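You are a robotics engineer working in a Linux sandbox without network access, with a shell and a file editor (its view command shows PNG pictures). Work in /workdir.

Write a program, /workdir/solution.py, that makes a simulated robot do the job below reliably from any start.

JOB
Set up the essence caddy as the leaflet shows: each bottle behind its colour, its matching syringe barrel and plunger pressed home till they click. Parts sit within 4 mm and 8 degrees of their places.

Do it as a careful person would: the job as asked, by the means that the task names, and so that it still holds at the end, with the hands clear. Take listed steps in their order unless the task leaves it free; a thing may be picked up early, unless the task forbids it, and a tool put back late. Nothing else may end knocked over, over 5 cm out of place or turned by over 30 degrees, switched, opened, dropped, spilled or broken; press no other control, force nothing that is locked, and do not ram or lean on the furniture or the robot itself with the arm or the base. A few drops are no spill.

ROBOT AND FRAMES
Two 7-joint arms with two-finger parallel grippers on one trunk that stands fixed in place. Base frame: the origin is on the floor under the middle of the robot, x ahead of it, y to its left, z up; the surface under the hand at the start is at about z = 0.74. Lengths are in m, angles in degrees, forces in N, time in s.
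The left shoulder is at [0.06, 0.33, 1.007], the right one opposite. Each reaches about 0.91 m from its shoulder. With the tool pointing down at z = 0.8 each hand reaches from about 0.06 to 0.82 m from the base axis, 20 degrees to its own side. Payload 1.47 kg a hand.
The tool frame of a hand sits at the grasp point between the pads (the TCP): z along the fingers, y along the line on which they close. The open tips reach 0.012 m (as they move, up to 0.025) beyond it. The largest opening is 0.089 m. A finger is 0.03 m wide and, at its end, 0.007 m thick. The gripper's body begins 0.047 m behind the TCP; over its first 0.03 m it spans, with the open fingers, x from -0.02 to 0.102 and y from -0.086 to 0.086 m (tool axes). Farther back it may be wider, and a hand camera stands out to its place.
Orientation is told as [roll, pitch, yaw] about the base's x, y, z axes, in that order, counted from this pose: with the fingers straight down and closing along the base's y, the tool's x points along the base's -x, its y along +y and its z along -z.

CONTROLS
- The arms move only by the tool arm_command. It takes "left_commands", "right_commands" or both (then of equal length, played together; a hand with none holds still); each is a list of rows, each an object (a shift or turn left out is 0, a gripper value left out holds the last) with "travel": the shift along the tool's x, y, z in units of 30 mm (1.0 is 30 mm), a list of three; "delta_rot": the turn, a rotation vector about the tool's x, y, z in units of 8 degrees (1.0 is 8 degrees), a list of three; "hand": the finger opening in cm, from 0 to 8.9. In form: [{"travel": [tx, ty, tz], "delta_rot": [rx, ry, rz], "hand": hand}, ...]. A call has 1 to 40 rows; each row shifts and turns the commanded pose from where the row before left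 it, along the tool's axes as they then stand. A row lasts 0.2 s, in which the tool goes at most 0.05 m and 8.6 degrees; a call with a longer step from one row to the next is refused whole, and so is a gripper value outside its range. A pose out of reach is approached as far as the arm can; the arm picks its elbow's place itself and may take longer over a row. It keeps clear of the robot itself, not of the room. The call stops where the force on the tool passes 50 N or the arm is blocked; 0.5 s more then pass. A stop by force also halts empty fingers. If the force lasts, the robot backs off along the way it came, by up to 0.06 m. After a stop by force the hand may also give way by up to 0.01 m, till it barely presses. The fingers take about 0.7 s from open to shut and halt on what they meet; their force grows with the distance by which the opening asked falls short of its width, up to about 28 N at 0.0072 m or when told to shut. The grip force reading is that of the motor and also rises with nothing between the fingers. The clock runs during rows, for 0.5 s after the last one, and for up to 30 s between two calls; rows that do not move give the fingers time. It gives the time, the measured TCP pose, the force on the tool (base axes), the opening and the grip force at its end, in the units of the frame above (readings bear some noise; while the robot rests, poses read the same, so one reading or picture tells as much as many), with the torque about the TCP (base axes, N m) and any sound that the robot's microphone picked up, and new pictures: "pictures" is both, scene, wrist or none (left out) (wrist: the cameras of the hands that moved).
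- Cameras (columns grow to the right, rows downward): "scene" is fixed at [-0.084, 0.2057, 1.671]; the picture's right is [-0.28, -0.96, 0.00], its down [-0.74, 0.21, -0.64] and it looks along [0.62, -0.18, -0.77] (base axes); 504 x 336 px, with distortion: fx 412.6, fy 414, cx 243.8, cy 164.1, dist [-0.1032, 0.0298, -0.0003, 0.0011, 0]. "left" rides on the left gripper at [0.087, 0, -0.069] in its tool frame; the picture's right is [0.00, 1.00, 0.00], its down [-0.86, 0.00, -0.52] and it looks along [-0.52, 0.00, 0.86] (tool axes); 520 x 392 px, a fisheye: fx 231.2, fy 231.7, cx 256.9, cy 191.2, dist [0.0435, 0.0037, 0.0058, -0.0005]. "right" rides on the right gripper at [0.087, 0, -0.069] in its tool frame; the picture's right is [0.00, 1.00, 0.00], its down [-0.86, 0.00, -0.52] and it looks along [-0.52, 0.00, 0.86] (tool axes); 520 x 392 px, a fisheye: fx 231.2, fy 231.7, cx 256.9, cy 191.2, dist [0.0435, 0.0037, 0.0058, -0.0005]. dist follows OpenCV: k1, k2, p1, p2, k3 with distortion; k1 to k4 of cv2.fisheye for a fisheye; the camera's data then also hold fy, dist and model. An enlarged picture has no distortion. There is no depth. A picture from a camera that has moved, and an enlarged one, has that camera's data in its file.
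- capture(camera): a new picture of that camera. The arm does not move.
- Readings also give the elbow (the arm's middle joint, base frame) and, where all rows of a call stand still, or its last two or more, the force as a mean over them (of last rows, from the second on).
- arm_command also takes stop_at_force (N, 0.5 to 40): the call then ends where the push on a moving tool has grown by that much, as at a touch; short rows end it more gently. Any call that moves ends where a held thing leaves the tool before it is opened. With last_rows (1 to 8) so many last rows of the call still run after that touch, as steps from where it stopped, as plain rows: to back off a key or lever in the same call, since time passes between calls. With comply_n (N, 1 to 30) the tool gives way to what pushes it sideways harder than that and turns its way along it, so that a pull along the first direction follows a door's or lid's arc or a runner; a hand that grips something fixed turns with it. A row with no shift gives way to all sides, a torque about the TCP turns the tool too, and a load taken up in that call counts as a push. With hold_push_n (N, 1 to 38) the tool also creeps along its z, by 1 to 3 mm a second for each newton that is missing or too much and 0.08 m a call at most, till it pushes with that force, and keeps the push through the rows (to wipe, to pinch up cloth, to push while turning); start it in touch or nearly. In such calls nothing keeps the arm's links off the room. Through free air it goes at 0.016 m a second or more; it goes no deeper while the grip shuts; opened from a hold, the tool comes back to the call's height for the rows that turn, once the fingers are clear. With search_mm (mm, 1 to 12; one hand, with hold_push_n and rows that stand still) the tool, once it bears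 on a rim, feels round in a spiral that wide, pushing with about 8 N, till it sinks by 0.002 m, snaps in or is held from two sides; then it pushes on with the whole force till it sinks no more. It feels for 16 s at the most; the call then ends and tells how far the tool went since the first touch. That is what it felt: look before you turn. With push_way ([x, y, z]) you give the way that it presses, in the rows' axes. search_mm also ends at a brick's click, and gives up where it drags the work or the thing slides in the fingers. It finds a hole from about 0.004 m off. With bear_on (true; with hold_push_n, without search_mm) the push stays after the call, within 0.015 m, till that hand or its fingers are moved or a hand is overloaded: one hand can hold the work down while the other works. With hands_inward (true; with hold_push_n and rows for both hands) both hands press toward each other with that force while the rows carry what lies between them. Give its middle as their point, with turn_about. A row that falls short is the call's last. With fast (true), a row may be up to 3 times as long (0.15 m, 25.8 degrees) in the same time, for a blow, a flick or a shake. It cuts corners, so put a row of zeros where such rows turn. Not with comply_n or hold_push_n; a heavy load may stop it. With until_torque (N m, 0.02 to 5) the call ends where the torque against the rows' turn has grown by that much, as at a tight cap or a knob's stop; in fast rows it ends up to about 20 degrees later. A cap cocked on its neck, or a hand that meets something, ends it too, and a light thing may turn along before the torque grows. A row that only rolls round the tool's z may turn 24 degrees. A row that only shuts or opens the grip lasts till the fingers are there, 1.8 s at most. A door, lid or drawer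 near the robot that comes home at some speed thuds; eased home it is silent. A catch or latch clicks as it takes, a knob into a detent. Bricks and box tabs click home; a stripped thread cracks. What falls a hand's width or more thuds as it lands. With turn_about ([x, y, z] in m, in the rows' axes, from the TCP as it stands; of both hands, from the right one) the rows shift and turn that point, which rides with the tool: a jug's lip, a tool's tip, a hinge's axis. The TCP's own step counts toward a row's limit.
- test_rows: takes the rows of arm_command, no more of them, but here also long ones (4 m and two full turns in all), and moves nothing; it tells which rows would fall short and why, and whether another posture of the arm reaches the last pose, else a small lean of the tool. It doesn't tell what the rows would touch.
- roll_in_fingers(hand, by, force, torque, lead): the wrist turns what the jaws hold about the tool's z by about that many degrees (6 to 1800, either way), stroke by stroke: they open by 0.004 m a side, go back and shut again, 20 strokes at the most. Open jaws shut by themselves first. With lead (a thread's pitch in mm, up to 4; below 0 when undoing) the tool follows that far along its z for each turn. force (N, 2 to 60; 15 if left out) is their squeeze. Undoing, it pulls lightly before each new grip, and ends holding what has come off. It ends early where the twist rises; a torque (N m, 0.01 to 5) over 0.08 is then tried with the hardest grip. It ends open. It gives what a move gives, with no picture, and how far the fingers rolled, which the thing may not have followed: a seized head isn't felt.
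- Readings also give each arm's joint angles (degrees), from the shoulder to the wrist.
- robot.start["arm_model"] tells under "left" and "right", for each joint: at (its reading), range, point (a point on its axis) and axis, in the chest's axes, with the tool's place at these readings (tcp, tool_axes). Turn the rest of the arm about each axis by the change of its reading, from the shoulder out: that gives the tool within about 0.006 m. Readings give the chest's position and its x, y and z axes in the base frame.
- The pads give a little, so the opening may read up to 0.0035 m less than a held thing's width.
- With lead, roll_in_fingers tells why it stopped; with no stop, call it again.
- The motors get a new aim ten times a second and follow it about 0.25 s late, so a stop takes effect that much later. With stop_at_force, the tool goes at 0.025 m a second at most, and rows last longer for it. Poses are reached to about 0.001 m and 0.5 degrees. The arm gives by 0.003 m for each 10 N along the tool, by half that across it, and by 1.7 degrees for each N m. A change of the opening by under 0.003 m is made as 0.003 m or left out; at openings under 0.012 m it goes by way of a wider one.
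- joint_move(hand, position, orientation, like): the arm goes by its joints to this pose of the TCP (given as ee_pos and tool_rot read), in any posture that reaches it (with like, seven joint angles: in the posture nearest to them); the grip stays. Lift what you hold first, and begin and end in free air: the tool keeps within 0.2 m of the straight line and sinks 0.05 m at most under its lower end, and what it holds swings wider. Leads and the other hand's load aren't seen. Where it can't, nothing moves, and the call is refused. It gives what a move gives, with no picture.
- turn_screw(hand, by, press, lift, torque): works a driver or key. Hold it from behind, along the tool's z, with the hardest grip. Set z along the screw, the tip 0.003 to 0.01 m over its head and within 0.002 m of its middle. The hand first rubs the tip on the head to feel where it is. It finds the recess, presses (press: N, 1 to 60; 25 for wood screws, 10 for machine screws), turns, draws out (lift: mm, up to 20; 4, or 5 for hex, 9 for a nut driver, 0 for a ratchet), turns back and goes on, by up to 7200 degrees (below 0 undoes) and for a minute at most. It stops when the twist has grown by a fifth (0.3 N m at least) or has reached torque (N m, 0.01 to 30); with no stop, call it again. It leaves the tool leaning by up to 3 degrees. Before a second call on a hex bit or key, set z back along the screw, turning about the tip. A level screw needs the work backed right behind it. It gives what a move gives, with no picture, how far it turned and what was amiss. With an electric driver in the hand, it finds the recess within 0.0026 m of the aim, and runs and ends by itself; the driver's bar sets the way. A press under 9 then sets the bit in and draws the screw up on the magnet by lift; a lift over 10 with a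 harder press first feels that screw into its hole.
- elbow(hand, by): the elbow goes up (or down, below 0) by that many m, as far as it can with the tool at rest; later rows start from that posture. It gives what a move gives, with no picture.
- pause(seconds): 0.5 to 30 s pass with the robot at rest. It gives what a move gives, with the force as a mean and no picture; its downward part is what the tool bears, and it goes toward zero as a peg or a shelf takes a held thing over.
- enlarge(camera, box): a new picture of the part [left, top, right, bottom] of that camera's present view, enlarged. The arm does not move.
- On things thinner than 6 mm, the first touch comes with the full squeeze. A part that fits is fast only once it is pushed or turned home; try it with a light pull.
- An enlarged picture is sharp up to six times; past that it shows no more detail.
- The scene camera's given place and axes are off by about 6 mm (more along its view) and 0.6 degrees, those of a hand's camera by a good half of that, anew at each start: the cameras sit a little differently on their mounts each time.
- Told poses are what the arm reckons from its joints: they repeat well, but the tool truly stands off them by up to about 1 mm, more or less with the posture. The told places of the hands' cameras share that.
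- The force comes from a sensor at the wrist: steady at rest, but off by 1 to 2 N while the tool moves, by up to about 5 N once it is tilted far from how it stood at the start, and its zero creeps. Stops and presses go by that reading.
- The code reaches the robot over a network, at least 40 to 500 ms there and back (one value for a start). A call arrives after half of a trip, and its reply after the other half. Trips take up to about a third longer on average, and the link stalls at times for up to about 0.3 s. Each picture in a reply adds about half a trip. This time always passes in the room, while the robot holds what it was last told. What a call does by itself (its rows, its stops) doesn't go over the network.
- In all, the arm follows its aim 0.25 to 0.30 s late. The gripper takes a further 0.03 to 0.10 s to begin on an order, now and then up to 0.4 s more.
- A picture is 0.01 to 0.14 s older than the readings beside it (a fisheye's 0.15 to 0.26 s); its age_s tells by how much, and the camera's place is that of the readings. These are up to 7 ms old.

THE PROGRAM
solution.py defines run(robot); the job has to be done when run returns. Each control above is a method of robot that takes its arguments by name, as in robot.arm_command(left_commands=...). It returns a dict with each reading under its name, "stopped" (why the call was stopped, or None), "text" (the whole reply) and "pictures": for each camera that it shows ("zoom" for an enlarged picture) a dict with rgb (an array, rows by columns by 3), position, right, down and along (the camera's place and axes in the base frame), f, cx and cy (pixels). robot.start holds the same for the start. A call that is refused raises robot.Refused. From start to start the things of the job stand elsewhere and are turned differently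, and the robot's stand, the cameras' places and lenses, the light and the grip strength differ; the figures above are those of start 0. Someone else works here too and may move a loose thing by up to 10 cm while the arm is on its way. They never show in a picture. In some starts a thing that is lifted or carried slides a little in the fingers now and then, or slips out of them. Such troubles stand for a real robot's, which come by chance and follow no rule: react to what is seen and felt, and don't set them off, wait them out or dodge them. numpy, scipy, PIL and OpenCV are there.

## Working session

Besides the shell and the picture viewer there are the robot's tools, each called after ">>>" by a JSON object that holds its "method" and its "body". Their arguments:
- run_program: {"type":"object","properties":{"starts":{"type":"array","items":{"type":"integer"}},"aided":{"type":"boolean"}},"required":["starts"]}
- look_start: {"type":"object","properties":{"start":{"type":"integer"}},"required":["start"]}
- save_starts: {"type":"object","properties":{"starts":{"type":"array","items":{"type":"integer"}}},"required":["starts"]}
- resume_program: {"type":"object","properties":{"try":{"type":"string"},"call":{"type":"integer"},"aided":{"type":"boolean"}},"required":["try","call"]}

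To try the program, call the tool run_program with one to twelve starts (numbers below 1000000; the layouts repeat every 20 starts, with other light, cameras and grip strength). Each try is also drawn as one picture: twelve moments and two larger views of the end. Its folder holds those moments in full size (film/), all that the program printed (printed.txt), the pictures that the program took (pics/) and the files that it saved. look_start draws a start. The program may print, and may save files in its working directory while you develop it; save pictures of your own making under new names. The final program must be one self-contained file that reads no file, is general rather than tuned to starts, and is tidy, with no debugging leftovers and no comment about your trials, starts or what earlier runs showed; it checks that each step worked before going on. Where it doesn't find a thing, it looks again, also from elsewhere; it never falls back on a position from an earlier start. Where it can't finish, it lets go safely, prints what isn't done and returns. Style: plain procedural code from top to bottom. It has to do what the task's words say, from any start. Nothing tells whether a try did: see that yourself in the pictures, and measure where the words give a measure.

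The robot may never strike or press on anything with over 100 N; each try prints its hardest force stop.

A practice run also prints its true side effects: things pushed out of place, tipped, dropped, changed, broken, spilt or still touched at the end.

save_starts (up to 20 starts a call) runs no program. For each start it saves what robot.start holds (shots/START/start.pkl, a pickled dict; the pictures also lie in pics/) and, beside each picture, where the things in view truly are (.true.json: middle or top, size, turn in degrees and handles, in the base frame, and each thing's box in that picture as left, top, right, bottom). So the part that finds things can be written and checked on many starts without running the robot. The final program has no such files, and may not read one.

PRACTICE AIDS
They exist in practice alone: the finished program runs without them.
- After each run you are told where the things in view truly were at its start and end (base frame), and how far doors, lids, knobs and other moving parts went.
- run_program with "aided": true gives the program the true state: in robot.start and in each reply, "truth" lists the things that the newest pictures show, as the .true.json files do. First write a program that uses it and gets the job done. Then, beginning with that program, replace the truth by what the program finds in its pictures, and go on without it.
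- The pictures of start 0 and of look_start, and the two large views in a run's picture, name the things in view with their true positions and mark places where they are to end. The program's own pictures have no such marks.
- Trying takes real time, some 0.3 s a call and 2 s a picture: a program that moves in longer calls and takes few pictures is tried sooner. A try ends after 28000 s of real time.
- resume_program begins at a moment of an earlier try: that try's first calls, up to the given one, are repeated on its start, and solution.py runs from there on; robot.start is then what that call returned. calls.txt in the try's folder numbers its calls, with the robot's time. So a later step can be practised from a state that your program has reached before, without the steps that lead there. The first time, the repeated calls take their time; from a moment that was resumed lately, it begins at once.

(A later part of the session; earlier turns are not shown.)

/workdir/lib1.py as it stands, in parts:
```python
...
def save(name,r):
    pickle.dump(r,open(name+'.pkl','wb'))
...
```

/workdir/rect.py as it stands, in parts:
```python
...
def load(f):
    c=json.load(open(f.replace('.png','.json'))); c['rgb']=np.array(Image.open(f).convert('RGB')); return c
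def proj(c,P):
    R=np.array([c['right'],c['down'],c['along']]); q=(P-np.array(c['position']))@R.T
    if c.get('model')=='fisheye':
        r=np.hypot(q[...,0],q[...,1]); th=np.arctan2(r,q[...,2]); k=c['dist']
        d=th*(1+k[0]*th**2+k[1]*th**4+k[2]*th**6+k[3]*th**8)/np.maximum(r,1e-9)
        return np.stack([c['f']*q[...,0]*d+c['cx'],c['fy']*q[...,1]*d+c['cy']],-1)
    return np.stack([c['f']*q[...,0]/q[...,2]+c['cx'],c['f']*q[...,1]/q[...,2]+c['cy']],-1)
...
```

>>> {"method": "run_program", "body": {"starts": [20,24,26,27,8,30,35,38], "aided": true}}

```text
start 20: the program ran to its end; ended at 55 s after 39 calls; force stops 0; side effects: none; picture: runs/011_start20/film.png
truly, at the start (base frame, m): marble essence caddy middle [0.602, 0.009, 0.755], turned -146.0 degrees; red essence bottle middle [0.675, 0.174, 0.784], turned -143.0 degrees; blue essence bottle middle [0.729, 0.125, 0.784], turned -128.0 degrees; orange essence bottle middle [0.843, 0.151, 0.784], turned 112.0 degrees; red syringe barrel middle [0.392, -0.147, 0.782], turned -103.0 degrees; red syringe plunger middle [0.443, -0.159, 0.785], turned -103.0 degrees; blue syringe barrel middle [0.382, -0.192, 0.79], turned -103.0 degrees; blue syringe plunger middle [0.454, -0.115, 0.793], turned -103.0 degrees; orange syringe barrel middle [0.403, -0.103, 0.796], turned -103.0 degrees; orange syringe plunger middle [0.432, -0.204, 0.799], turned -103.0 degrees; syringe block middle [0.418, -0.153, 0.76], turned -103.0 degrees; essence caddy leaflet middle [0.703, -0.158, 0.873], turned -136.0 degrees
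truly, at the end (base frame, m): marble essence caddy middle [0.602, 0.009, 0.755], turned -146.0 degrees; red essence bottle middle [0.675, 0.174, 0.784], turned -143.0 degrees; blue essence bottle middle [0.729, 0.125, 0.784], turned -128.0 degrees; orange essence bottle middle [0.843, 0.151, 0.784], turned 112.0 degrees; red syringe barrel middle [0.392, -0.147, 0.782], turned -103.0 degrees; red syringe plunger middle [0.443, -0.159, 0.785], turned -103.0 degrees; blue syringe barrel middle [0.382, -0.192, 0.79], turned -103.0 degrees; blue syringe plunger middle [0.454, -0.115, 0.793], turned -103.0 degrees; orange syringe barrel middle [0.403, -0.103, 0.796], turned -103.0 degrees; orange syringe plunger middle [0.432, -0.204, 0.799], turned -103.0 degrees; syringe block middle [0.418, -0.153, 0.76], turned -103.0 degrees; essence caddy leaflet middle [0.703, -0.158, 0.873], turned -136.0 degrees

start 24: the program ran to its end; ended at 60 s after 39 calls; force stops 0; side effects: none; picture: runs/011_start24/film.png
truly, at the start (base frame, m): marble essence caddy middle [0.456, 0.043, 0.755], turned 71.0 degrees; red essence bottle middle [0.362, 0.265, 0.784], turned -67.0 degrees; blue essence bottle middle [0.441, 0.24, 0.784], turned 149.0 degrees; orange essence bottle middle [0.393, 0.336, 0.784], turned 13.0 degrees; red syringe barrel middle [0.448, -0.169, 0.782], turned -98.0 degrees; red syringe plunger middle [0.5, -0.177, 0.785], turned -98.0 degrees; blue syringe barrel middle [0.442, -0.215, 0.79], turned -98.0 degrees; blue syringe plunger middle [0.507, -0.132, 0.793], turned -98.0 degrees; orange syringe barrel middle [0.455, -0.124, 0.796], turned -98.0 degrees; orange syringe plunger middle [0.493, -0.223, 0.799], turned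 -98.0 degrees; essence caddy leaflet middle [0.653, 0.096, 0.873], turned -89.0 degrees; syringe block middle [0.474, -0.173, 0.76], turned -98.0 degrees; white spray pump middle [0.505, 0.58, 0.802], turned -90.0 degrees; scrap tray middle [0.395, 0.53, 0.752], turned -90.0 degrees; pump block middle [0.505, 0.58, 0.786], turned -90.0 degrees
truly, at the end (base frame, m): marble essence caddy middle [0.456, 0.043, 0.755], turned 71.0 degrees; red essence bottle middle [0.362, 0.265, 0.784], turned -67.0 degrees; blue essence bottle middle [0.441, 0.24, 0.784], turned 149.0 degrees; orange essence bottle middle [0.393, 0.336, 0.784], turned 13.0 degrees; red syringe barrel middle [0.448, -0.169, 0.782], turned -98.0 degrees; red syringe plunger middle [0.5, -0.177, 0.785], turned -98.0 degrees; blue syringe barrel middle [0.442, -0.215, 0.79], turned -98.0 degrees; blue syringe plunger middle [0.507, -0.132, 0.793], turned -98.0 degrees; orange syringe barrel middle [0.455, -0.124, 0.796], turned -98.0 degrees; orange syringe plunger middle [0.493, -0.223, 0.799], turned -98.0 degrees; syringe block middle [0.474, -0.173, 0.76], turned -98.0 degrees; white spray pump middle [0.505, 0.58, 0.802], turned -90.0 degrees; scrap tray middle [0.395, 0.53, 0.752], turned -90.0 degrees; pump block middle [0.505, 0.58, 0.786], turned -90.0 degrees; essence caddy leaflet middle [0.653, 0.096, 0.873], turned -89.0 degrees

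start 26: the program ran to its end; ended at 52 s after 39 calls; force stops 0; side effects: none; picture: runs/011_start26/film.png
truly, at the start (base frame, m): marble essence caddy middle [0.376, 0.038, 0.755], turned -86.0 degrees; red essence bottle middle [0.246, 0.117, 0.784], turned 150.0 degrees; blue essence bottle middle [0.377, 0.212, 0.784], turned -37.0 degrees; orange essence bottle middle [0.333, 0.308, 0.784], turned -82.0 degrees; red syringe barrel middle [0.278, -0.17, 0.782], turned -101.0 degrees; red syringe plunger middle [0.329, -0.18, 0.785], turned -101.0 degrees; blue syringe barrel middle [0.269, -0.215, 0.79], turned -101.0 degrees; blue syringe plunger middle [0.338, -0.135, 0.793], turned -101.0 degrees; orange syringe barrel middle [0.287, -0.125, 0.796], turned -101.0 degrees; orange syringe plunger middle [0.32, -0.225, 0.799], turned -101.0 degrees; syringe block middle [0.304, -0.175, 0.76], turned -101.0 degrees; essence caddy leaflet middle [0.557, 0.045, 0.873], turned -91.0 degrees
truly, at the end (base frame, m): marble essence caddy middle [0.376, 0.038, 0.755], turned -86.0 degrees; red essence bottle middle [0.246, 0.117, 0.784], turned 150.0 degrees; blue essence bottle middle [0.377, 0.212, 0.784], turned -37.0 degrees; orange essence bottle middle [0.333, 0.308, 0.784], turned -82.0 degrees; red syringe barrel middle [0.278, -0.17, 0.782], turned -101.0 degrees; red syringe plunger middle [0.329, -0.18, 0.785], turned -101.0 degrees; blue syringe barrel middle [0.269, -0.215, 0.79], turned -101.0 degrees; blue syringe plunger middle [0.338, -0.135, 0.793], turned -101.0 degrees; orange syringe barrel middle [0.287, -0.125, 0.796], turned -101.0 degrees; orange syringe plunger middle [0.32, -0.225, 0.799], turned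 -101.0 degrees; syringe block middle [0.304, -0.175, 0.76], turned -101.0 degrees; white spray pump middle [0.405, 0.58, 0.802], turned -90.0 degrees; pump block middle [0.405, 0.58, 0.786], turned -90.0 degrees; scrap tray middle [0.295, 0.53, 0.752], turned -90.0 degrees; essence caddy leaflet middle [0.557, 0.045, 0.873], turned -91.0 degrees

start 27: the program ran to its end; ended at 69 s after 39 calls; force stops 0; side effects: none; picture: runs/011_start27/film.png
truly, at the start (base frame, m): marble essence caddy middle [0.378, -0.022, 0.755], turned -83.0 degrees; red essence bottle middle [0.313, 0.164, 0.784], turned 125.0 degrees; blue essence bottle middle [0.469, 0.173, 0.784], turned -76.0 degrees; orange essence bottle middle [0.363, 0.286, 0.784], turned -81.0 degrees; red syringe barrel middle [0.34, -0.256, 0.782], turned -62.0 degrees; red syringe plunger middle [0.386, -0.232, 0.785], turned -62.0 degrees; blue syringe barrel middle [0.362, -0.297, 0.79], turned -62.0 degrees; blue syringe plunger middle [0.365, -0.191, 0.793], turned -62.0 degrees; orange syringe barrel middle [0.319, -0.215, 0.796], turned -62.0 degrees; orange syringe plunger middle [0.408, -0.272, 0.799], turned -62.0 degrees; light switch rocker middle [0.686, 0.0, 1.193], turned to 7.0 degrees (shut -7.0, open 7.0); syringe block middle [0.363, -0.244, 0.76], turned -62.0 degrees; essence caddy leaflet middle [0.555, -0.093, 0.873], turned -90.0 degrees
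truly, at the end (base frame, m): marble essence caddy middle [0.378, -0.022, 0.755], turned -83.0 degrees; red essence bottle middle [0.313, 0.164, 0.784], turned 125.0 degrees; blue essence bottle middle [0.469, 0.173, 0.784], turned -76.0 degrees; orange essence bottle middle [0.363, 0.286, 0.784], turned -81.0 degrees; red syringe barrel middle [0.34, -0.256, 0.782], turned -62.0 degrees; red syringe plunger middle [0.386, -0.232, 0.785], turned -62.0 degrees; blue syringe barrel middle [0.362, -0.297, 0.79], turned -62.0 degrees; blue syringe plunger middle [0.365, -0.191, 0.793], turned -62.0 degrees; orange syringe barrel middle [0.319, -0.215, 0.796], turned -62.0 degrees; orange syringe plunger middle [0.408, -0.272, 0.799], turned -62.0 degrees; syringe block middle [0.363, -0.244, 0.76], turned -62.0 degrees; white spray pump middle [0.405, 0.48, 0.802], turned -90.0 degrees; essence caddy leaflet middle [0.555, -0.093, 0.873], turned -90.0 degrees; pump block middle [0.405, 0.48, 0.786], turned -90.0 degrees; scrap tray middle [0.295, 0.43, 0.752], turned -90.0 degrees; perfume flacon middle [0.39, 0.62, 0.787], turned -90.0 degrees
truly, parts that move: light switch rocker turns from -7 (shut) to 7 (open) degrees: 7 at the start, 7 to 7 on the way, 7 at the end

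start 8: the program ran to its end; ended at 58 s after 39 calls; force stops 0; side effects: none; picture: runs/011_start8/film.png
truly, at the start (base frame, m): marble essence caddy middle [0.549, 0.05, 0.755], turned -83.0 degrees; red essence bottle middle [0.527, 0.296, 0.784], turned -63.0 degrees; blue essence bottle middle [0.527, 0.216, 0.784], turned -101.0 degrees; orange essence bottle middle [0.517, 0.391, 0.784], turned -59.0 degrees; red syringe barrel middle [0.496, -0.169, 0.782], turned -100.0 degrees; red syringe plunger middle [0.548, -0.178, 0.785], turned -100.0 degrees; blue syringe barrel middle [0.489, -0.214, 0.79], turned -100.0 degrees; blue syringe plunger middle [0.555, -0.132, 0.793], turned -100.0 degrees; orange syringe barrel middle [0.504, -0.124, 0.796], turned -100.0 degrees; orange syringe plunger middle [0.54, -0.223, 0.799], turned -100.0 degrees; syringe block middle [0.522, -0.173, 0.76], turned -100.0 degrees; essence caddy leaflet middle [0.743, 0.071, 0.873], turned -92.0 degrees; scrap tray middle [0.495, 0.53, 0.752], turned -90.0 degrees
truly, at the end (base frame, m): marble essence caddy middle [0.549, 0.05, 0.755], turned -83.0 degrees; red essence bottle middle [0.527, 0.296, 0.784], turned -63.0 degrees; blue essence bottle middle [0.527, 0.216, 0.784], turned -101.0 degrees; orange essence bottle middle [0.517, 0.391, 0.784], turned -59.0 degrees; red syringe barrel middle [0.496, -0.169, 0.782], turned -100.0 degrees; red syringe plunger middle [0.548, -0.178, 0.785], turned -100.0 degrees; blue syringe barrel middle [0.489, -0.214, 0.79], turned -100.0 degrees; blue syringe plunger middle [0.555, -0.132, 0.793], turned -100.0 degrees; orange syringe barrel middle [0.504, -0.124, 0.796], turned -100.0 degrees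; orange syringe plunger middle [0.54, -0.223, 0.799], turned -100.0 degrees; syringe block middle [0.522, -0.173, 0.76], turned -100.0 degrees; essence caddy leaflet middle [0.743, 0.071, 0.873], turned -92.0 degrees; scrap tray middle [0.495, 0.53, 0.752], turned -90.0 degrees; white spray pump middle [0.605, 0.58, 0.802], turned -90.0 degrees; pump block middle [0.605, 0.58, 0.786], turned -90.0 degrees
truly, parts that move: light switch rocker turns from -7 (shut) to 7 (open) degrees: 7 at the start, 7 to 7 on the way, 7 at the end

start 30: the program ran to its end; ended at 53 s after 39 calls; force stops 0; side effects: none; picture: runs/011_start30/film.png
truly, at the start (base frame, m): marble essence caddy middle [0.338, 0.103, 0.755], turned -112.0 degrees; red essence bottle middle [0.262, 0.283, 0.784], turned -94.0 degrees; blue essence bottle middle [0.338, 0.294, 0.784], turned 64.0 degrees; orange essence bottle middle [0.43, 0.412, 0.784], turned -66.0 degrees; red syringe barrel middle [0.253, -0.125, 0.782], turned -87.0 degrees; red syringe plunger middle [0.305, -0.123, 0.785], turned -87.0 degrees; blue syringe barrel middle [0.255, -0.171, 0.79], turned -87.0 degrees; blue syringe plunger middle [0.302, -0.077, 0.793], turned -87.0 degrees; orange syringe barrel middle [0.25, -0.079, 0.796], turned -87.0 degrees; orange syringe plunger middle [0.307, -0.168, 0.799], turned -87.0 degrees; essence caddy leaflet middle [0.563, 0.106, 0.873], turned -90.0 degrees; light switch rocker middle [0.686, 0.15, 1.193], turned to 7.0 degrees (shut -7.0, open 7.0); syringe block middle [0.279, -0.124, 0.76], turned -87.0 degrees; white spray pump middle [0.405, 0.63, 0.802], turned -90.0 degrees; pump block middle [0.405, 0.63, 0.786], turned -90.0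 degrees; scrap tray middle [0.295, 0.58, 0.752], turned -90.0 degrees
truly, at the end (base frame, m): marble essence caddy middle [0.338, 0.103, 0.755], turned -112.0 degrees; red essence bottle middle [0.262, 0.283, 0.784], turned -94.0 degrees; blue essence bottle middle [0.338, 0.294, 0.784], turned 64.0 degrees; orange essence bottle middle [0.43, 0.412, 0.784], turned -66.0 degrees; red syringe barrel middle [0.253, -0.125, 0.782], turned -87.0 degrees; red syringe plunger middle [0.305, -0.123, 0.785], turned -87.0 degrees; blue syringe barrel middle [0.255, -0.171, 0.79], turned -87.0 degrees; blue syringe plunger middle [0.302, -0.077, 0.793], turned -87.0 degrees; orange syringe barrel middle [0.25, -0.079, 0.796], turned -87.0 degrees; orange syringe plunger middle [0.307, -0.168, 0.799], turned -87.0 degrees; syringe block middle [0.279, -0.124, 0.76], turned -87.0 degrees; light switch rocker middle [0.686, 0.15, 1.193], turned to 7.0 degrees (shut -7.0, open 7.0); white spray pump middle [0.405, 0.63, 0.802], turned -90.0 degrees; pump block middle [0.405, 0.63, 0.786], turned -90.0 degrees; essence caddy leaflet middle [0.563, 0.106, 0.873], turned -90.0 degrees; scrap tray middle [0.295, 0.58, 0.752], turned -90.0 degrees
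truly, parts that move: light switch rocker turns from -7 (shut) to 7 (open) degrees: 7 at the start, 7 to 7 on the way, 7 at the end
left [0.19  0.3   0.917] -13 10 err [ 14.  -13.9  -1.3] [-0.1 -1.  -7.5] [-140.9, 101.7, 162.8, 179.0, -20.9, 92.2, 17.7] None []
left [0.265 0.303 0.917] -7 10 err [ 14.3 -25.1   0.3] [-0.3 -0.8 -7.5] [-132.4, 75.1, 147.5, 171.1, -36.7, 73.1, 28.9] None []
left [0.381 0.401 0.901] 12 25 err [ 26.2 -40.6   1.7] [-0.3 -0.8 -7.6] [-139.0, 51.4, 126.8, 164.1, -65.0, 41.0, 44.3] None []
left [0.38  0.412 1.1  ] 12 25 err [ 24.4 -39.7   1.5] [-0.2 -0.8 -7.6] [-134.2, 59.5, 148.5, 139.3, -40.0, 73.1, 32.1] None []
left [0.36 0.4  1.1 ] 0 15 err [ 22.5 -36.4   1.5] [-0.2 -1.2 -7.4] [-128.3, 58.5, 146.3, 133.3, -34.1, 83.8, 20.0] None []

start 35: the program ran to its end; ended at 53 s after 39 calls; force stops 0; side effects: none; picture: runs/011_start35/film.png
truly, at the start (base frame, m): marble essence caddy middle [0.353, 0.158, 0.755], turned -92.0 degrees; red essence bottle middle [0.278, 0.372, 0.784], turned -76.0 degrees; blue essence bottle middle [0.378, 0.37, 0.784], turned 19.0 degrees; orange essence bottle middle [0.426, 0.516, 0.784], turned 24.0 degrees; red syringe barrel middle [0.345, -0.07, 0.782], turned -73.0 degrees; red syringe plunger middle [0.395, -0.055, 0.785], turned -73.0 degrees; blue syringe barrel middle [0.359, -0.114, 0.79], turned -73.0 degrees; blue syringe plunger middle [0.381, -0.011, 0.793], turned -73.0 degrees; orange syringe barrel middle [0.332, -0.026, 0.796], turned -73.0 degrees; orange syringe plunger middle [0.408, -0.099, 0.799], turned -73.0 degrees; essence caddy leaflet middle [0.557, 0.175, 0.873], turned -93.0 degrees; syringe block middle [0.37, -0.062, 0.76], turned -73.0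 degrees; white spray pump middle [0.405, 0.68, 0.802], turned -90.0 degrees; pump block middle [0.405, 0.68, 0.786], turned -90.0 degrees; scrap tray middle [0.295, 0.63, 0.752], turned -90.0 degrees
truly, at the end (base frame, m): marble essence caddy middle [0.353, 0.158, 0.755], turned -92.0 degrees; red essence bottle middle [0.278, 0.372, 0.784], turned -76.0 degrees; blue essence bottle middle [0.378, 0.37, 0.784], turned 19.0 degrees; orange essence bottle middle [0.426, 0.516, 0.784], turned 24.0 degrees; red syringe barrel middle [0.345, -0.07, 0.782], turned -73.0 degrees; red syringe plunger middle [0.395, -0.055, 0.785], turned -73.0 degrees; blue syringe barrel middle [0.359, -0.114, 0.79], turned -73.0 degrees; blue syringe plunger middle [0.381, -0.011, 0.793], turned -73.0 degrees; orange syringe barrel middle [0.332, -0.026, 0.796], turned -73.0 degrees; orange syringe plunger middle [0.408, -0.099, 0.799], turned -73.0 degrees; syringe block middle [0.37, -0.062, 0.76], turned -73.0 degrees; essence caddy leaflet middle [0.557, 0.175, 0.873], turned -93.0 degrees; white spray pump middle [0.405, 0.68, 0.802], turned -90.0 degrees; pump block middle [0.405, 0.68, 0.786], turned -90.0 degrees; scrap tray middle [0.295, 0.63, 0.752], turned -90.0 degrees

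start 38: the program ran to its end; ended at 74 s after 39 calls; force stops 0; side effects: none; picture: runs/011_start38/film.png
truly, at the start (base frame, m): marble essence caddy middle [0.652, 0.052, 0.755], turned -85.0 degrees; red essence bottle middle [0.629, 0.245, 0.784], turned -125.0 degrees; blue essence bottle middle [0.702, 0.253, 0.784], turned -87.0 degrees; orange essence bottle middle [0.696, 0.336, 0.784], turned 0.0 degrees; red syringe barrel middle [0.628, -0.181, 0.782], turned -91.0 degrees; red syringe plunger middle [0.68, -0.182, 0.785], turned -91.0 degrees; blue syringe barrel middle [0.627, -0.227, 0.79], turned -91.0 degrees; blue syringe plunger middle [0.681, -0.136, 0.793], turned -91.0 degrees; orange syringe barrel middle [0.629, -0.135, 0.796], turned -91.0 degrees; orange syringe plunger middle [0.679, -0.228, 0.799], turned -91.0 degrees; syringe block middle [0.654, -0.181, 0.76], turned -91.0 degrees
truly, at the end (base frame, m): marble essence caddy middle [0.652, 0.052, 0.755], turned -85.0 degrees; red essence bottle middle [0.629, 0.245, 0.784], turned -125.0 degrees; blue essence bottle middle [0.702, 0.253, 0.784], turned -87.0 degrees; orange essence bottle middle [0.696, 0.336, 0.784], turned 0.0 degrees; red syringe barrel middle [0.628, -0.181, 0.782], turned -91.0 degrees; red syringe plunger middle [0.68, -0.182, 0.785], turned -91.0 degrees; blue syringe barrel middle [0.627, -0.227, 0.79], turned -91.0 degrees; blue syringe plunger middle [0.681, -0.136, 0.793], turned -91.0 degrees; orange syringe barrel middle [0.629, -0.135, 0.796], turned -91.0 degrees; orange syringe plunger middle [0.679, -0.228, 0.799], turned -91.0 degrees; syringe block middle [0.654, -0.181, 0.76], turned -91.0 degrees;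 essence caddy leaflet middle [0.846, 0.065, 0.873], turned -88.0 degrees; scrap tray middle [0.595, 0.53, 0.752], turned -90.0 degrees
truly, parts that move: light switch rocker turns from -7 (shut) to 7 (open) degrees: 7 at the start, 7 to 7 on the way, 7 at the end
```

```bash
cd /workdir; cat > col.py <<'E'
import pickle,glob,numpy as np,cv2
from rect import proj
np.set_printoptions(precision=2,suppress=True,linewidth=200)
from PIL import Image
ims=[]
for d in sorted(glob.glob('runs/01[01]_*')):
    D=pickle.load(open(d+'/data.pkl','rb'));T=D['truth']
    c=T['marble essence caddy'];a=np.radians(c['yaw']);ex=np.array([np.cos(a),np.sin(a),0]);ey=np.array([-np.sin(a),np.cos(a),0]);o=np.array(c['centre'])+[0,0,.015]
    for h in ('left','right'):
        sv=[e['pic'] for e in D['log'] if e['hand']==h and e['tag']=='survey']
        hs=[np.median(s['rgb'][365:385,200:320].reshape(-1,3),0) for s in sv]
        p=[e['pic'] for e in D['log'] if e['hand']==h and e['tag']=='caddy'][1]
        def col(P):
            uv=proj(p,P).reshape(-1,2).round().astype(int).clip(0,519); return np.median(p['rgb'][uv[:,1],uv[:,0]],0)
        s=np.linspace(-1,1,30)[:,None]
        w=col(o+ex*s*0.1+ey*-0.017); g=w.mean()/w
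        def hs_(x):
            x=cv2.cvtColor((x*g/255).astype(np.float32)[None,None],cv2.COLOR_RGB2HSV)[0,0]; return '%3d/%.2f/%.2f'%(x[0],x[1],x[2]*255/w.mean())
        print(d[5:],h[0],'house',(hs[0]/hs[0].mean()),int(hs[0].mean()),'marble',w/w.mean(),int(w.mean()),*[hs_(col(o+ex*(0.072*i+s*0.024)+ey*-0.0365)) for i in (-1,0,1)],'tab',hs_(col(o+ex*s*0.1+ey*-0.07)),'well',hs_(col(o+ex*s*0.01+ey*0.011)))
    ims+= [e['pic']['rgb'] for e in D['log'] if e['tag']=='survey'][0:4:3]
ims=[cv2.resize(i,None,fx=.6,fy=.6,interpolation=cv2.INTER_AREA) for i in ims]+[None,None]
Image.fromarray(np.vstack([np.hstack(ims[i*4:i*4+4]) for i in range(4)])).save('a.png')
E
python3 col.py
```

```text
010_start13 l house [0.99 1.   1.02] 151 marble [1.02 1.   0.97] 174 357/0.64/0.84 219/0.68/0.99  24/0.70/1.20 tab  24/0.35/0.71 well 258/0.03/0.19
010_start13 r house [1.01 1.   0.99] 173 marble [1.04 1.   0.96] 214 357/0.64/0.92 218/0.67/1.00  23/0.67/1.08 tab  25/0.34/0.68 well 258/0.04/0.20
011_start20 l house [0.95 1.03 1.03] 142 marble [0.98 1.03 0.99] 176 359/0.58/0.79 218/0.66/0.96  23/0.66/1.13 tab  29/0.36/0.75 well 200/0.05/0.19
011_start20 r house [1.02 1.03 0.95] 125 marble [1.05 1.02 0.93] 157 358/0.66/0.91 218/0.69/0.99  23/0.71/1.08 tab  27/0.36/0.71 well  42/0.03/0.18
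011_start24 l house [0.98 0.99 1.03] 72 marble [1.01 1.01 0.98] 183 358/0.66/0.94 218/0.70/1.01  23/0.65/0.99 tab  29/0.42/0.67 well 252/0.04/0.23
011_start24 r house [1.02 1.01 0.97] 151 marble [1.05 1.   0.95] 154 357/0.24/1.00 222/0.24/1.13  25/0.76/0.94 tab  27/0.42/0.49 well 260/0.05/0.22
011_start26 l house [1.01 1.03 0.96] 116 marble [1.03 1.02 0.95] 160 357/0.65/0.90 218/0.68/0.99  24/0.71/1.10 tab  24/0.36/0.62 well 275/0.03/0.19
011_start26 r house [1.02 1.02 0.96] 121 marble [1.04 1.01 0.95] 176 358/0.64/0.91 218/0.68/1.00  24/0.69/1.07 tab  27/0.35/0.63 well 215/0.02/0.19
011_start27 l house [1.02 1.01 0.96] 134 marble [1.06 1.   0.94] 163 359/0.44/0.83 221/0.48/0.84  22/0.52/0.97 tab  27/0.36/0.69 well 277/0.03/0.17
011_start27 r house [1.04 1.02 0.95] 133 marble [1.06 1.01 0.94] 167 357/0.64/0.94 219/0.67/0.96  24/0.74/1.07 tab  28/0.36/0.67 well 315/0.04/0.16
011_start30 l house [1.05 1.01 0.94] 136 marble [1.07 1.   0.93] 187 358/0.66/0.85 218/0.69/0.98  24/0.67/1.13 tab  25/0.40/0.63 well 282/0.04/0.19
011_start30 r house [0.99 1.03 0.98] 144 marble [1.02 1.01 0.97] 217 358/0.65/0.88 217/0.68/1.00  24/0.67/1.11 tab  25/0.37/0.64 well 232/0.05/0.21
011_start35 l house [1.02 1.03 0.95] 135 marble [1.05 1.01 0.94] 150 358/0.67/0.89 219/0.40/1.08  24/0.73/1.17 tab  28/0.35/0.70 well 241/0.03/0.18
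011_start35 r house [1.04 1.03 0.94] 121 marble [1.06 1.01 0.93] 156 358/0.64/0.96 219/0.70/1.02  23/0.71/1.08 tab  25/0.37/0.70 well 322/0.02/0.19
011_start38 l house [1.02 1.01 0.97] 146 marble [1.04 1.02 0.94] 169 357/0.64/0.96 219/0.66/0.96  24/0.72/1.06 tab  25/0.36/0.68 well 299/0.02/0.19
011_start38 r house [0.99 1.03 0.98] 159 marble [1.02 1.02 0.97] 138 358/0.65/0.96 218/0.70/0.96  23/0.73/1.11 tab  24/0.35/0.70 well 240/0.02/0.13
011_start8 l house [1.06 1.02 0.92] 122 marble [1.08 1.01 0.91] 165 358/0.65/0.90 218/0.69/0.98  24/0.73/1.08 tab  26/0.37/0.63 well  10/0.02/0.18
011_start8 r house [1.05 1.02 0.93] 117 marble [1.08 1.01 0.91] 137 358/0.65/0.94 219/0.65/0.93  24/0.76/1.05 tab  25/0.35/0.65 well  36/0.09/0.14
```

View /workdir/a.png

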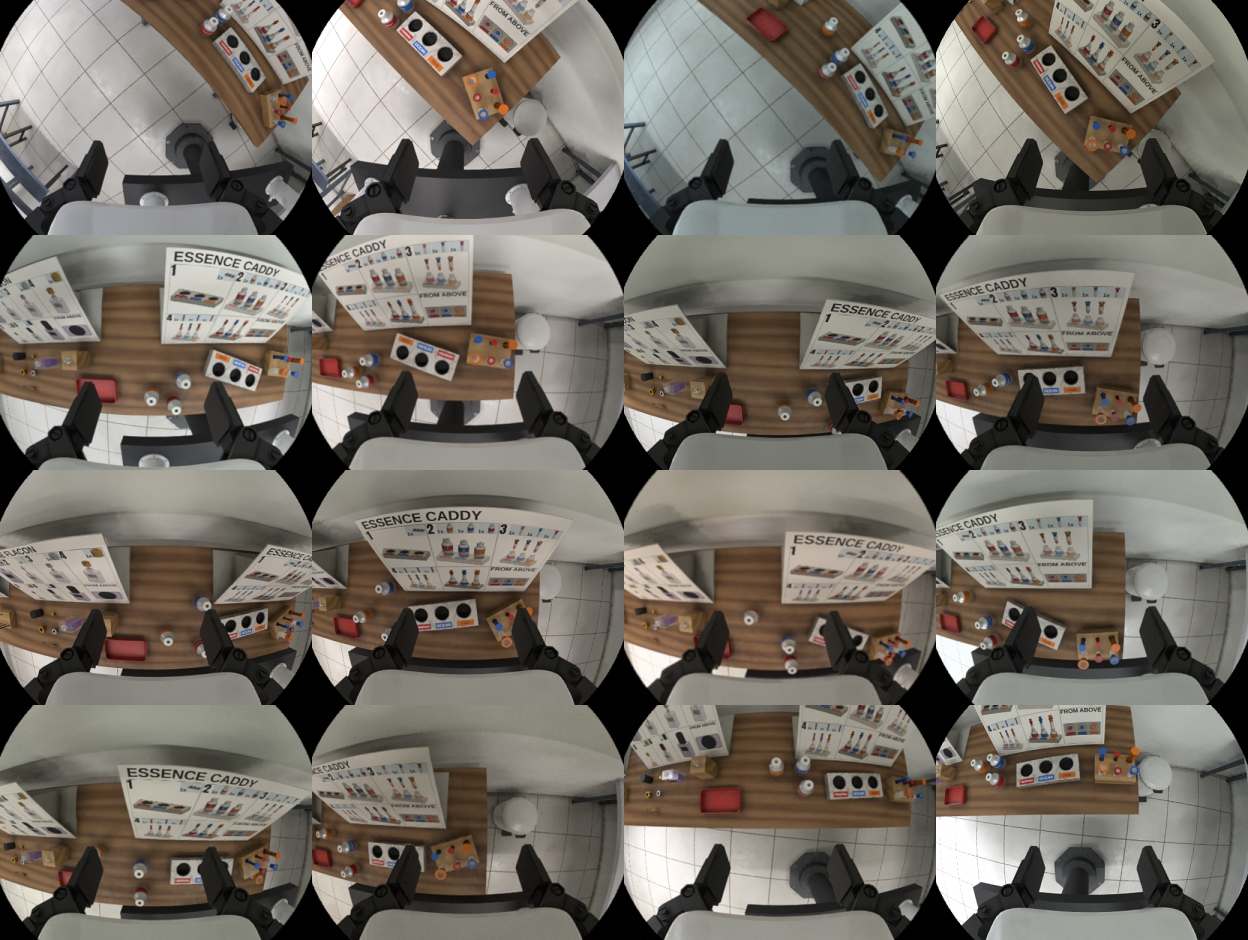

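```bash
cd /workdir && ls && cat collect.py && cat rect.py && cat showlog.py && cat mm.py && nproc && python3 -c "import cv2, scipy, numpy; print(cv2.__version__, scipy.__version__, numpy.__version__)"
```

```text
a.png
chk.py
col.py
collect.py
lib0.py
lib1.py
m_left.png
m_right.png
m_scene0.png
m_scene1.png
mm.py
mont.py
mont2.py
pics
rect.py
runs
shots
showlog.py
solution.py
start0
truths.txt
import numpy as np, cv2, pickle
from scipy.spatial.transform import Rotation as Rot
DOWN = np.diag([-1.0, 1.0, -1.0])
S={'aim':{}}; LOG=[]
def axes(psi,th):
    p,t=np.radians([psi,th])
    return np.array([[np.cos(p)*np.cos(t),np.sin(p),np.cos(p)*np.sin(t)],[np.sin(p)*np.cos(t),-np.cos(p),np.sin(p)*np.sin(t)],[np.sin(t),0,-np.cos(t)]])
def told(h):
    r=S['last']; return np.array(r[h+'_ee_pos']),Rot.from_euler('xyz',r[h+'_tool_rot'],degrees=True).as_matrix()@DOWN
def move(robot,h,p,psi,th,step=0.04,**kw):
    p0,a0,t0,R=S['aim'][h]; p=np.array(p,float)
    n=int(np.ceil(max(np.linalg.norm(p-p0)/step,np.hypot(psi-a0,th-t0)/8,1)))
    rows=[]
    for i in range(1,n+1):
        R1=axes(a0+(psi-a0)*i/n,t0+(th-t0)*i/n)
        rows.append({'travel':(R.T@(p-p0)/n/0.03).tolist(),'delta_rot':(Rot.from_matrix(R.T@R1).as_rotvec(degrees=True)/8).tolist()}); R=R1
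    rows+=[{}]
    for i in range(0,len(rows),40):
        r=robot.arm_command(**{h+'_commands':rows[i:i+40]},**kw); S['last']=r
    S['aim'][h]=(p,psi,th,R)
    m,Rm=told(h)
    if np.linalg.norm(m-p)>0.002 or r['stopped']: print(h,np.round(p,3),round(psi),th,'err',np.round((m-p)*1000,1),np.round(Rot.from_matrix(Rm@R.T).as_rotvec(degrees=True),1),r[h+'_joint angles'],r['stopped'],[l for l in r['text'].split('\n') if not l.startswith(('left','right','chest','time'))])
    return r
def keep(tag,h,pic):
    LOG.append(dict(tag=tag,hand=h,pic=pic,tool=told(h),joints=S['last'][h+'_joint angles']))
def zoom(robot,h,P,half,tag):
    cam=robot.start['pictures'][h]; p,R=told(h)
    C=R@np.array([[0,1,0],[-0.8564,0,-0.5163],[-0.5163,0,0.8564]]).T
    q=C.T@(np.array(P)-p-R@[0.087,0,-0.069]); r=np.hypot(q[0],q[1]); a=np.arctan2(r,q[2]); a=a*(1+0.0435*a*a)
    u,v=cam['cx']+231*a*q[0]/r,cam['cy']+231*a*q[1]/r; half=231*half/np.linalg.norm(q)
    z=robot.enlarge(camera=h,box=[int(max(0,u-half)),int(max(0,v-half)),int(min(519,u+half)),int(min(391,v+half))])
    keep(tag,h,z['pictures']['zoom'])
    for t in z['truth']: S['T'][t['name']]=t
def cam_at(robot,h,c,psi,th):
    return move(robot,h,np.array(c)-axes(psi,th)@[0.087,0,-0.069],psi,th)
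def run(robot):
    S['last']=robot.start; S['T']={t['name']:t for t in robot.start['truth']}
    for h,sg in (('left',1),('right',-1)):
        p,R=told(h); S['aim'][h]=(p,180*sg*np.sign(robot.start[h+'_joint angles'][6]),0,R)
        move(robot,h,[min(p[0],0.45),p[1],1.10],S['aim'][h][1],0)
    for h,sg in (('left',1),('right',-1)):
        move(robot,h,[0.42,0.33*sg,1.10],0,20)
    for h,P in (('left',[0.50,0.33,1.10]),('left',[0.48,0.12,1.10]),('left',[0.38,0.38,1.10]),('right',[0.45,-0.10,1.10]),('right',[0.42,-0.28,1.10])):
        r=move(robot,h,P,0,30); c=robot.capture(camera=h); keep('survey',h,c['pictures'][h])
        for t in c['truth']: S['T'][t['name']]=t
    T=S['T']; c=np.array(T['marble essence caddy']['centre'])
    for h,sg in (('left',1),('right',-1)):
        az=np.degrees(np.arctan2(c[1]-0.33*sg,c[0]-0.06))
        for d,th in ((50,20),(0,30),(-50,20)):
            cam_at(robot,h,[c[0],c[1],1.0],az+d,th); zoom(robot,h,[c[0],c[1],0.77],0.125,'caddy')
        if h=='left':
            for k in ('red','blue','orange'):
                b=np.array(T[k+' essence bottle']['centre']); d=b[:2]-[0.06,0.33]; az=np.degrees(np.arctan2(d[1],d[0])); dist=np.linalg.norm(d)
                th=10 if dist<0.35 else 25 if dist<0.75 else 35
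                cam_at(robot,h,[b[0],b[1],1.0],az,th); zoom(robot,h,[b[0],b[1],0.82],0.035,k+' essence bottle')
            move(robot,h,[b[0]-0.05,b[1],1.10],az,th)
            move(robot,h,[0.36,0.40,1.10],0,15)
    b=np.array(T['syringe block']['centre']); d=b[:2]-[0.06,-0.33]; az=np.degrees(np.arctan2(d[1],d[0]))
    cam_at(robot,'right',[b[0],b[1],1.03],az,15); zoom(robot,'right',[b[0],b[1],0.83],0.085,'block')
    for n in ('red syringe barrel','orange syringe plunger','blue syringe barrel'):
        b=T[n]['centre']; zoom(robot,'right',[b[0],b[1],T[n]['foot_top_z'][1]],0.025,n)
    pickle.dump(dict(log=LOG,truth=T),open('data.pkl','wb'))
import numpy as np, cv2, json, sys
from PIL import Image
def load(f):
    c=json.load(open(f.replace('.png','.json'))); c['rgb']=np.array(Image.open(f).convert('RGB')); return c
def proj(c,P):
    R=np.array([c['right'],c['down'],c['along']]); q=(P-np.array(c['position']))@R.T
    if c.get('model')=='fisheye':
        r=np.hypot(q[...,0],q[...,1]); th=np.arctan2(r,q[...,2]); k=c['dist']
        d=th*(1+k[0]*th**2+k[1]*th**4+k[2]*th**6+k[3]*th**8)/np.maximum(r,1e-9)
        return np.stack([c['f']*q[...,0]*d+c['cx'],c['fy']*q[...,1]*d+c['cy']],-1)
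    return np.stack([c['f']*q[...,0]/q[...,2]+c['cx'],c['f']*q[...,1]/q[...,2]+c['cy']],-1)
def rect(c,centre,yaw,w,h,res):
    a=np.radians(yaw);ex=np.array([np.cos(a),np.sin(a),0]);ey=np.array([-np.sin(a),np.cos(a),0])
    u,v=np.meshgrid(np.arange(-w/2,w/2,res),np.arange(h/2,-h/2,-res))
    uv=proj(c,np.array(centre)+u[...,None]*ex+v[...,None]*ey).astype(np.float32)
    return cv2.remap(c['rgb'],uv[...,0],uv[...,1],cv2.INTER_CUBIC)
if __name__=='__main__':
    c=load('runs/004_start9/pics/008_zoom.png');print({k:v for k,v in c.items() if k!='rgb'})
    a=rect(c,[0.437,0.039,0.77],-87,0.26,0.12,0.0002)
    c=load('runs/003_start9/pics/004_zoom.png')
    b=rect(c,[0.437,0.039,0.77],-87,0.26,0.12,0.0002)
    for i in (a,b):
        for x in range(0,1300,50): i[:10,x]=255
        for y in range(0,600,50): i[y,:10]=255
    Image.fromarray(np.vstack([a,b])).save('a.png')
import pickle,sys,numpy as np
from PIL import Image
np.set_printoptions(precision=4,suppress=True,linewidth=160)
D=pickle.load(open(sys.argv[1]+'/data.pkl','rb'))
ims=[]
for e in D['log']:
    c=e['pic'];p,R=e['tool']
    print(e['tag'],e['hand'],R.T@(c['position']-p),R.T@c['right'],R.T@c['along'])
    ims.append(Image.fromarray(c['rgb']).resize((312,int(c['rgb'].shape[0]*.6)),Image.LANCZOS))
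M=Image.new('RGB',(312*5,312*4))
for k,i in enumerate(ims): M.paste(i,(k%5*312,k//5*312))
M.save('a.png')
import sys,numpy as np
from PIL import Image, ImageDraw
# mm.py out cols scale files...
out,cols,sc=sys.argv[1],int(sys.argv[2]),float(sys.argv[3])
ims=[Image.open(f).convert('RGB') for f in sys.argv[4:]]
ims=[i.resize((int(i.width*sc),int(i.height*sc)),Image.LANCZOS) for i in ims]
w=max(i.width for i in ims);h=max(i.height for i in ims)
rows=-(-len(ims)//cols)
M=Image.new('RGB',(w*cols,h*rows))
for k,i in enumerate(ims):
    M.paste(i,(k%cols*w,k//cols*h)); ImageDraw.Draw(M).text((k%cols*w+3,k//cols*h+3),sys.argv[4+k].split('/')[-1],fill=(255,255,0))
M.save(out)
2
4.12.0 1.16.1 2.3.5
```

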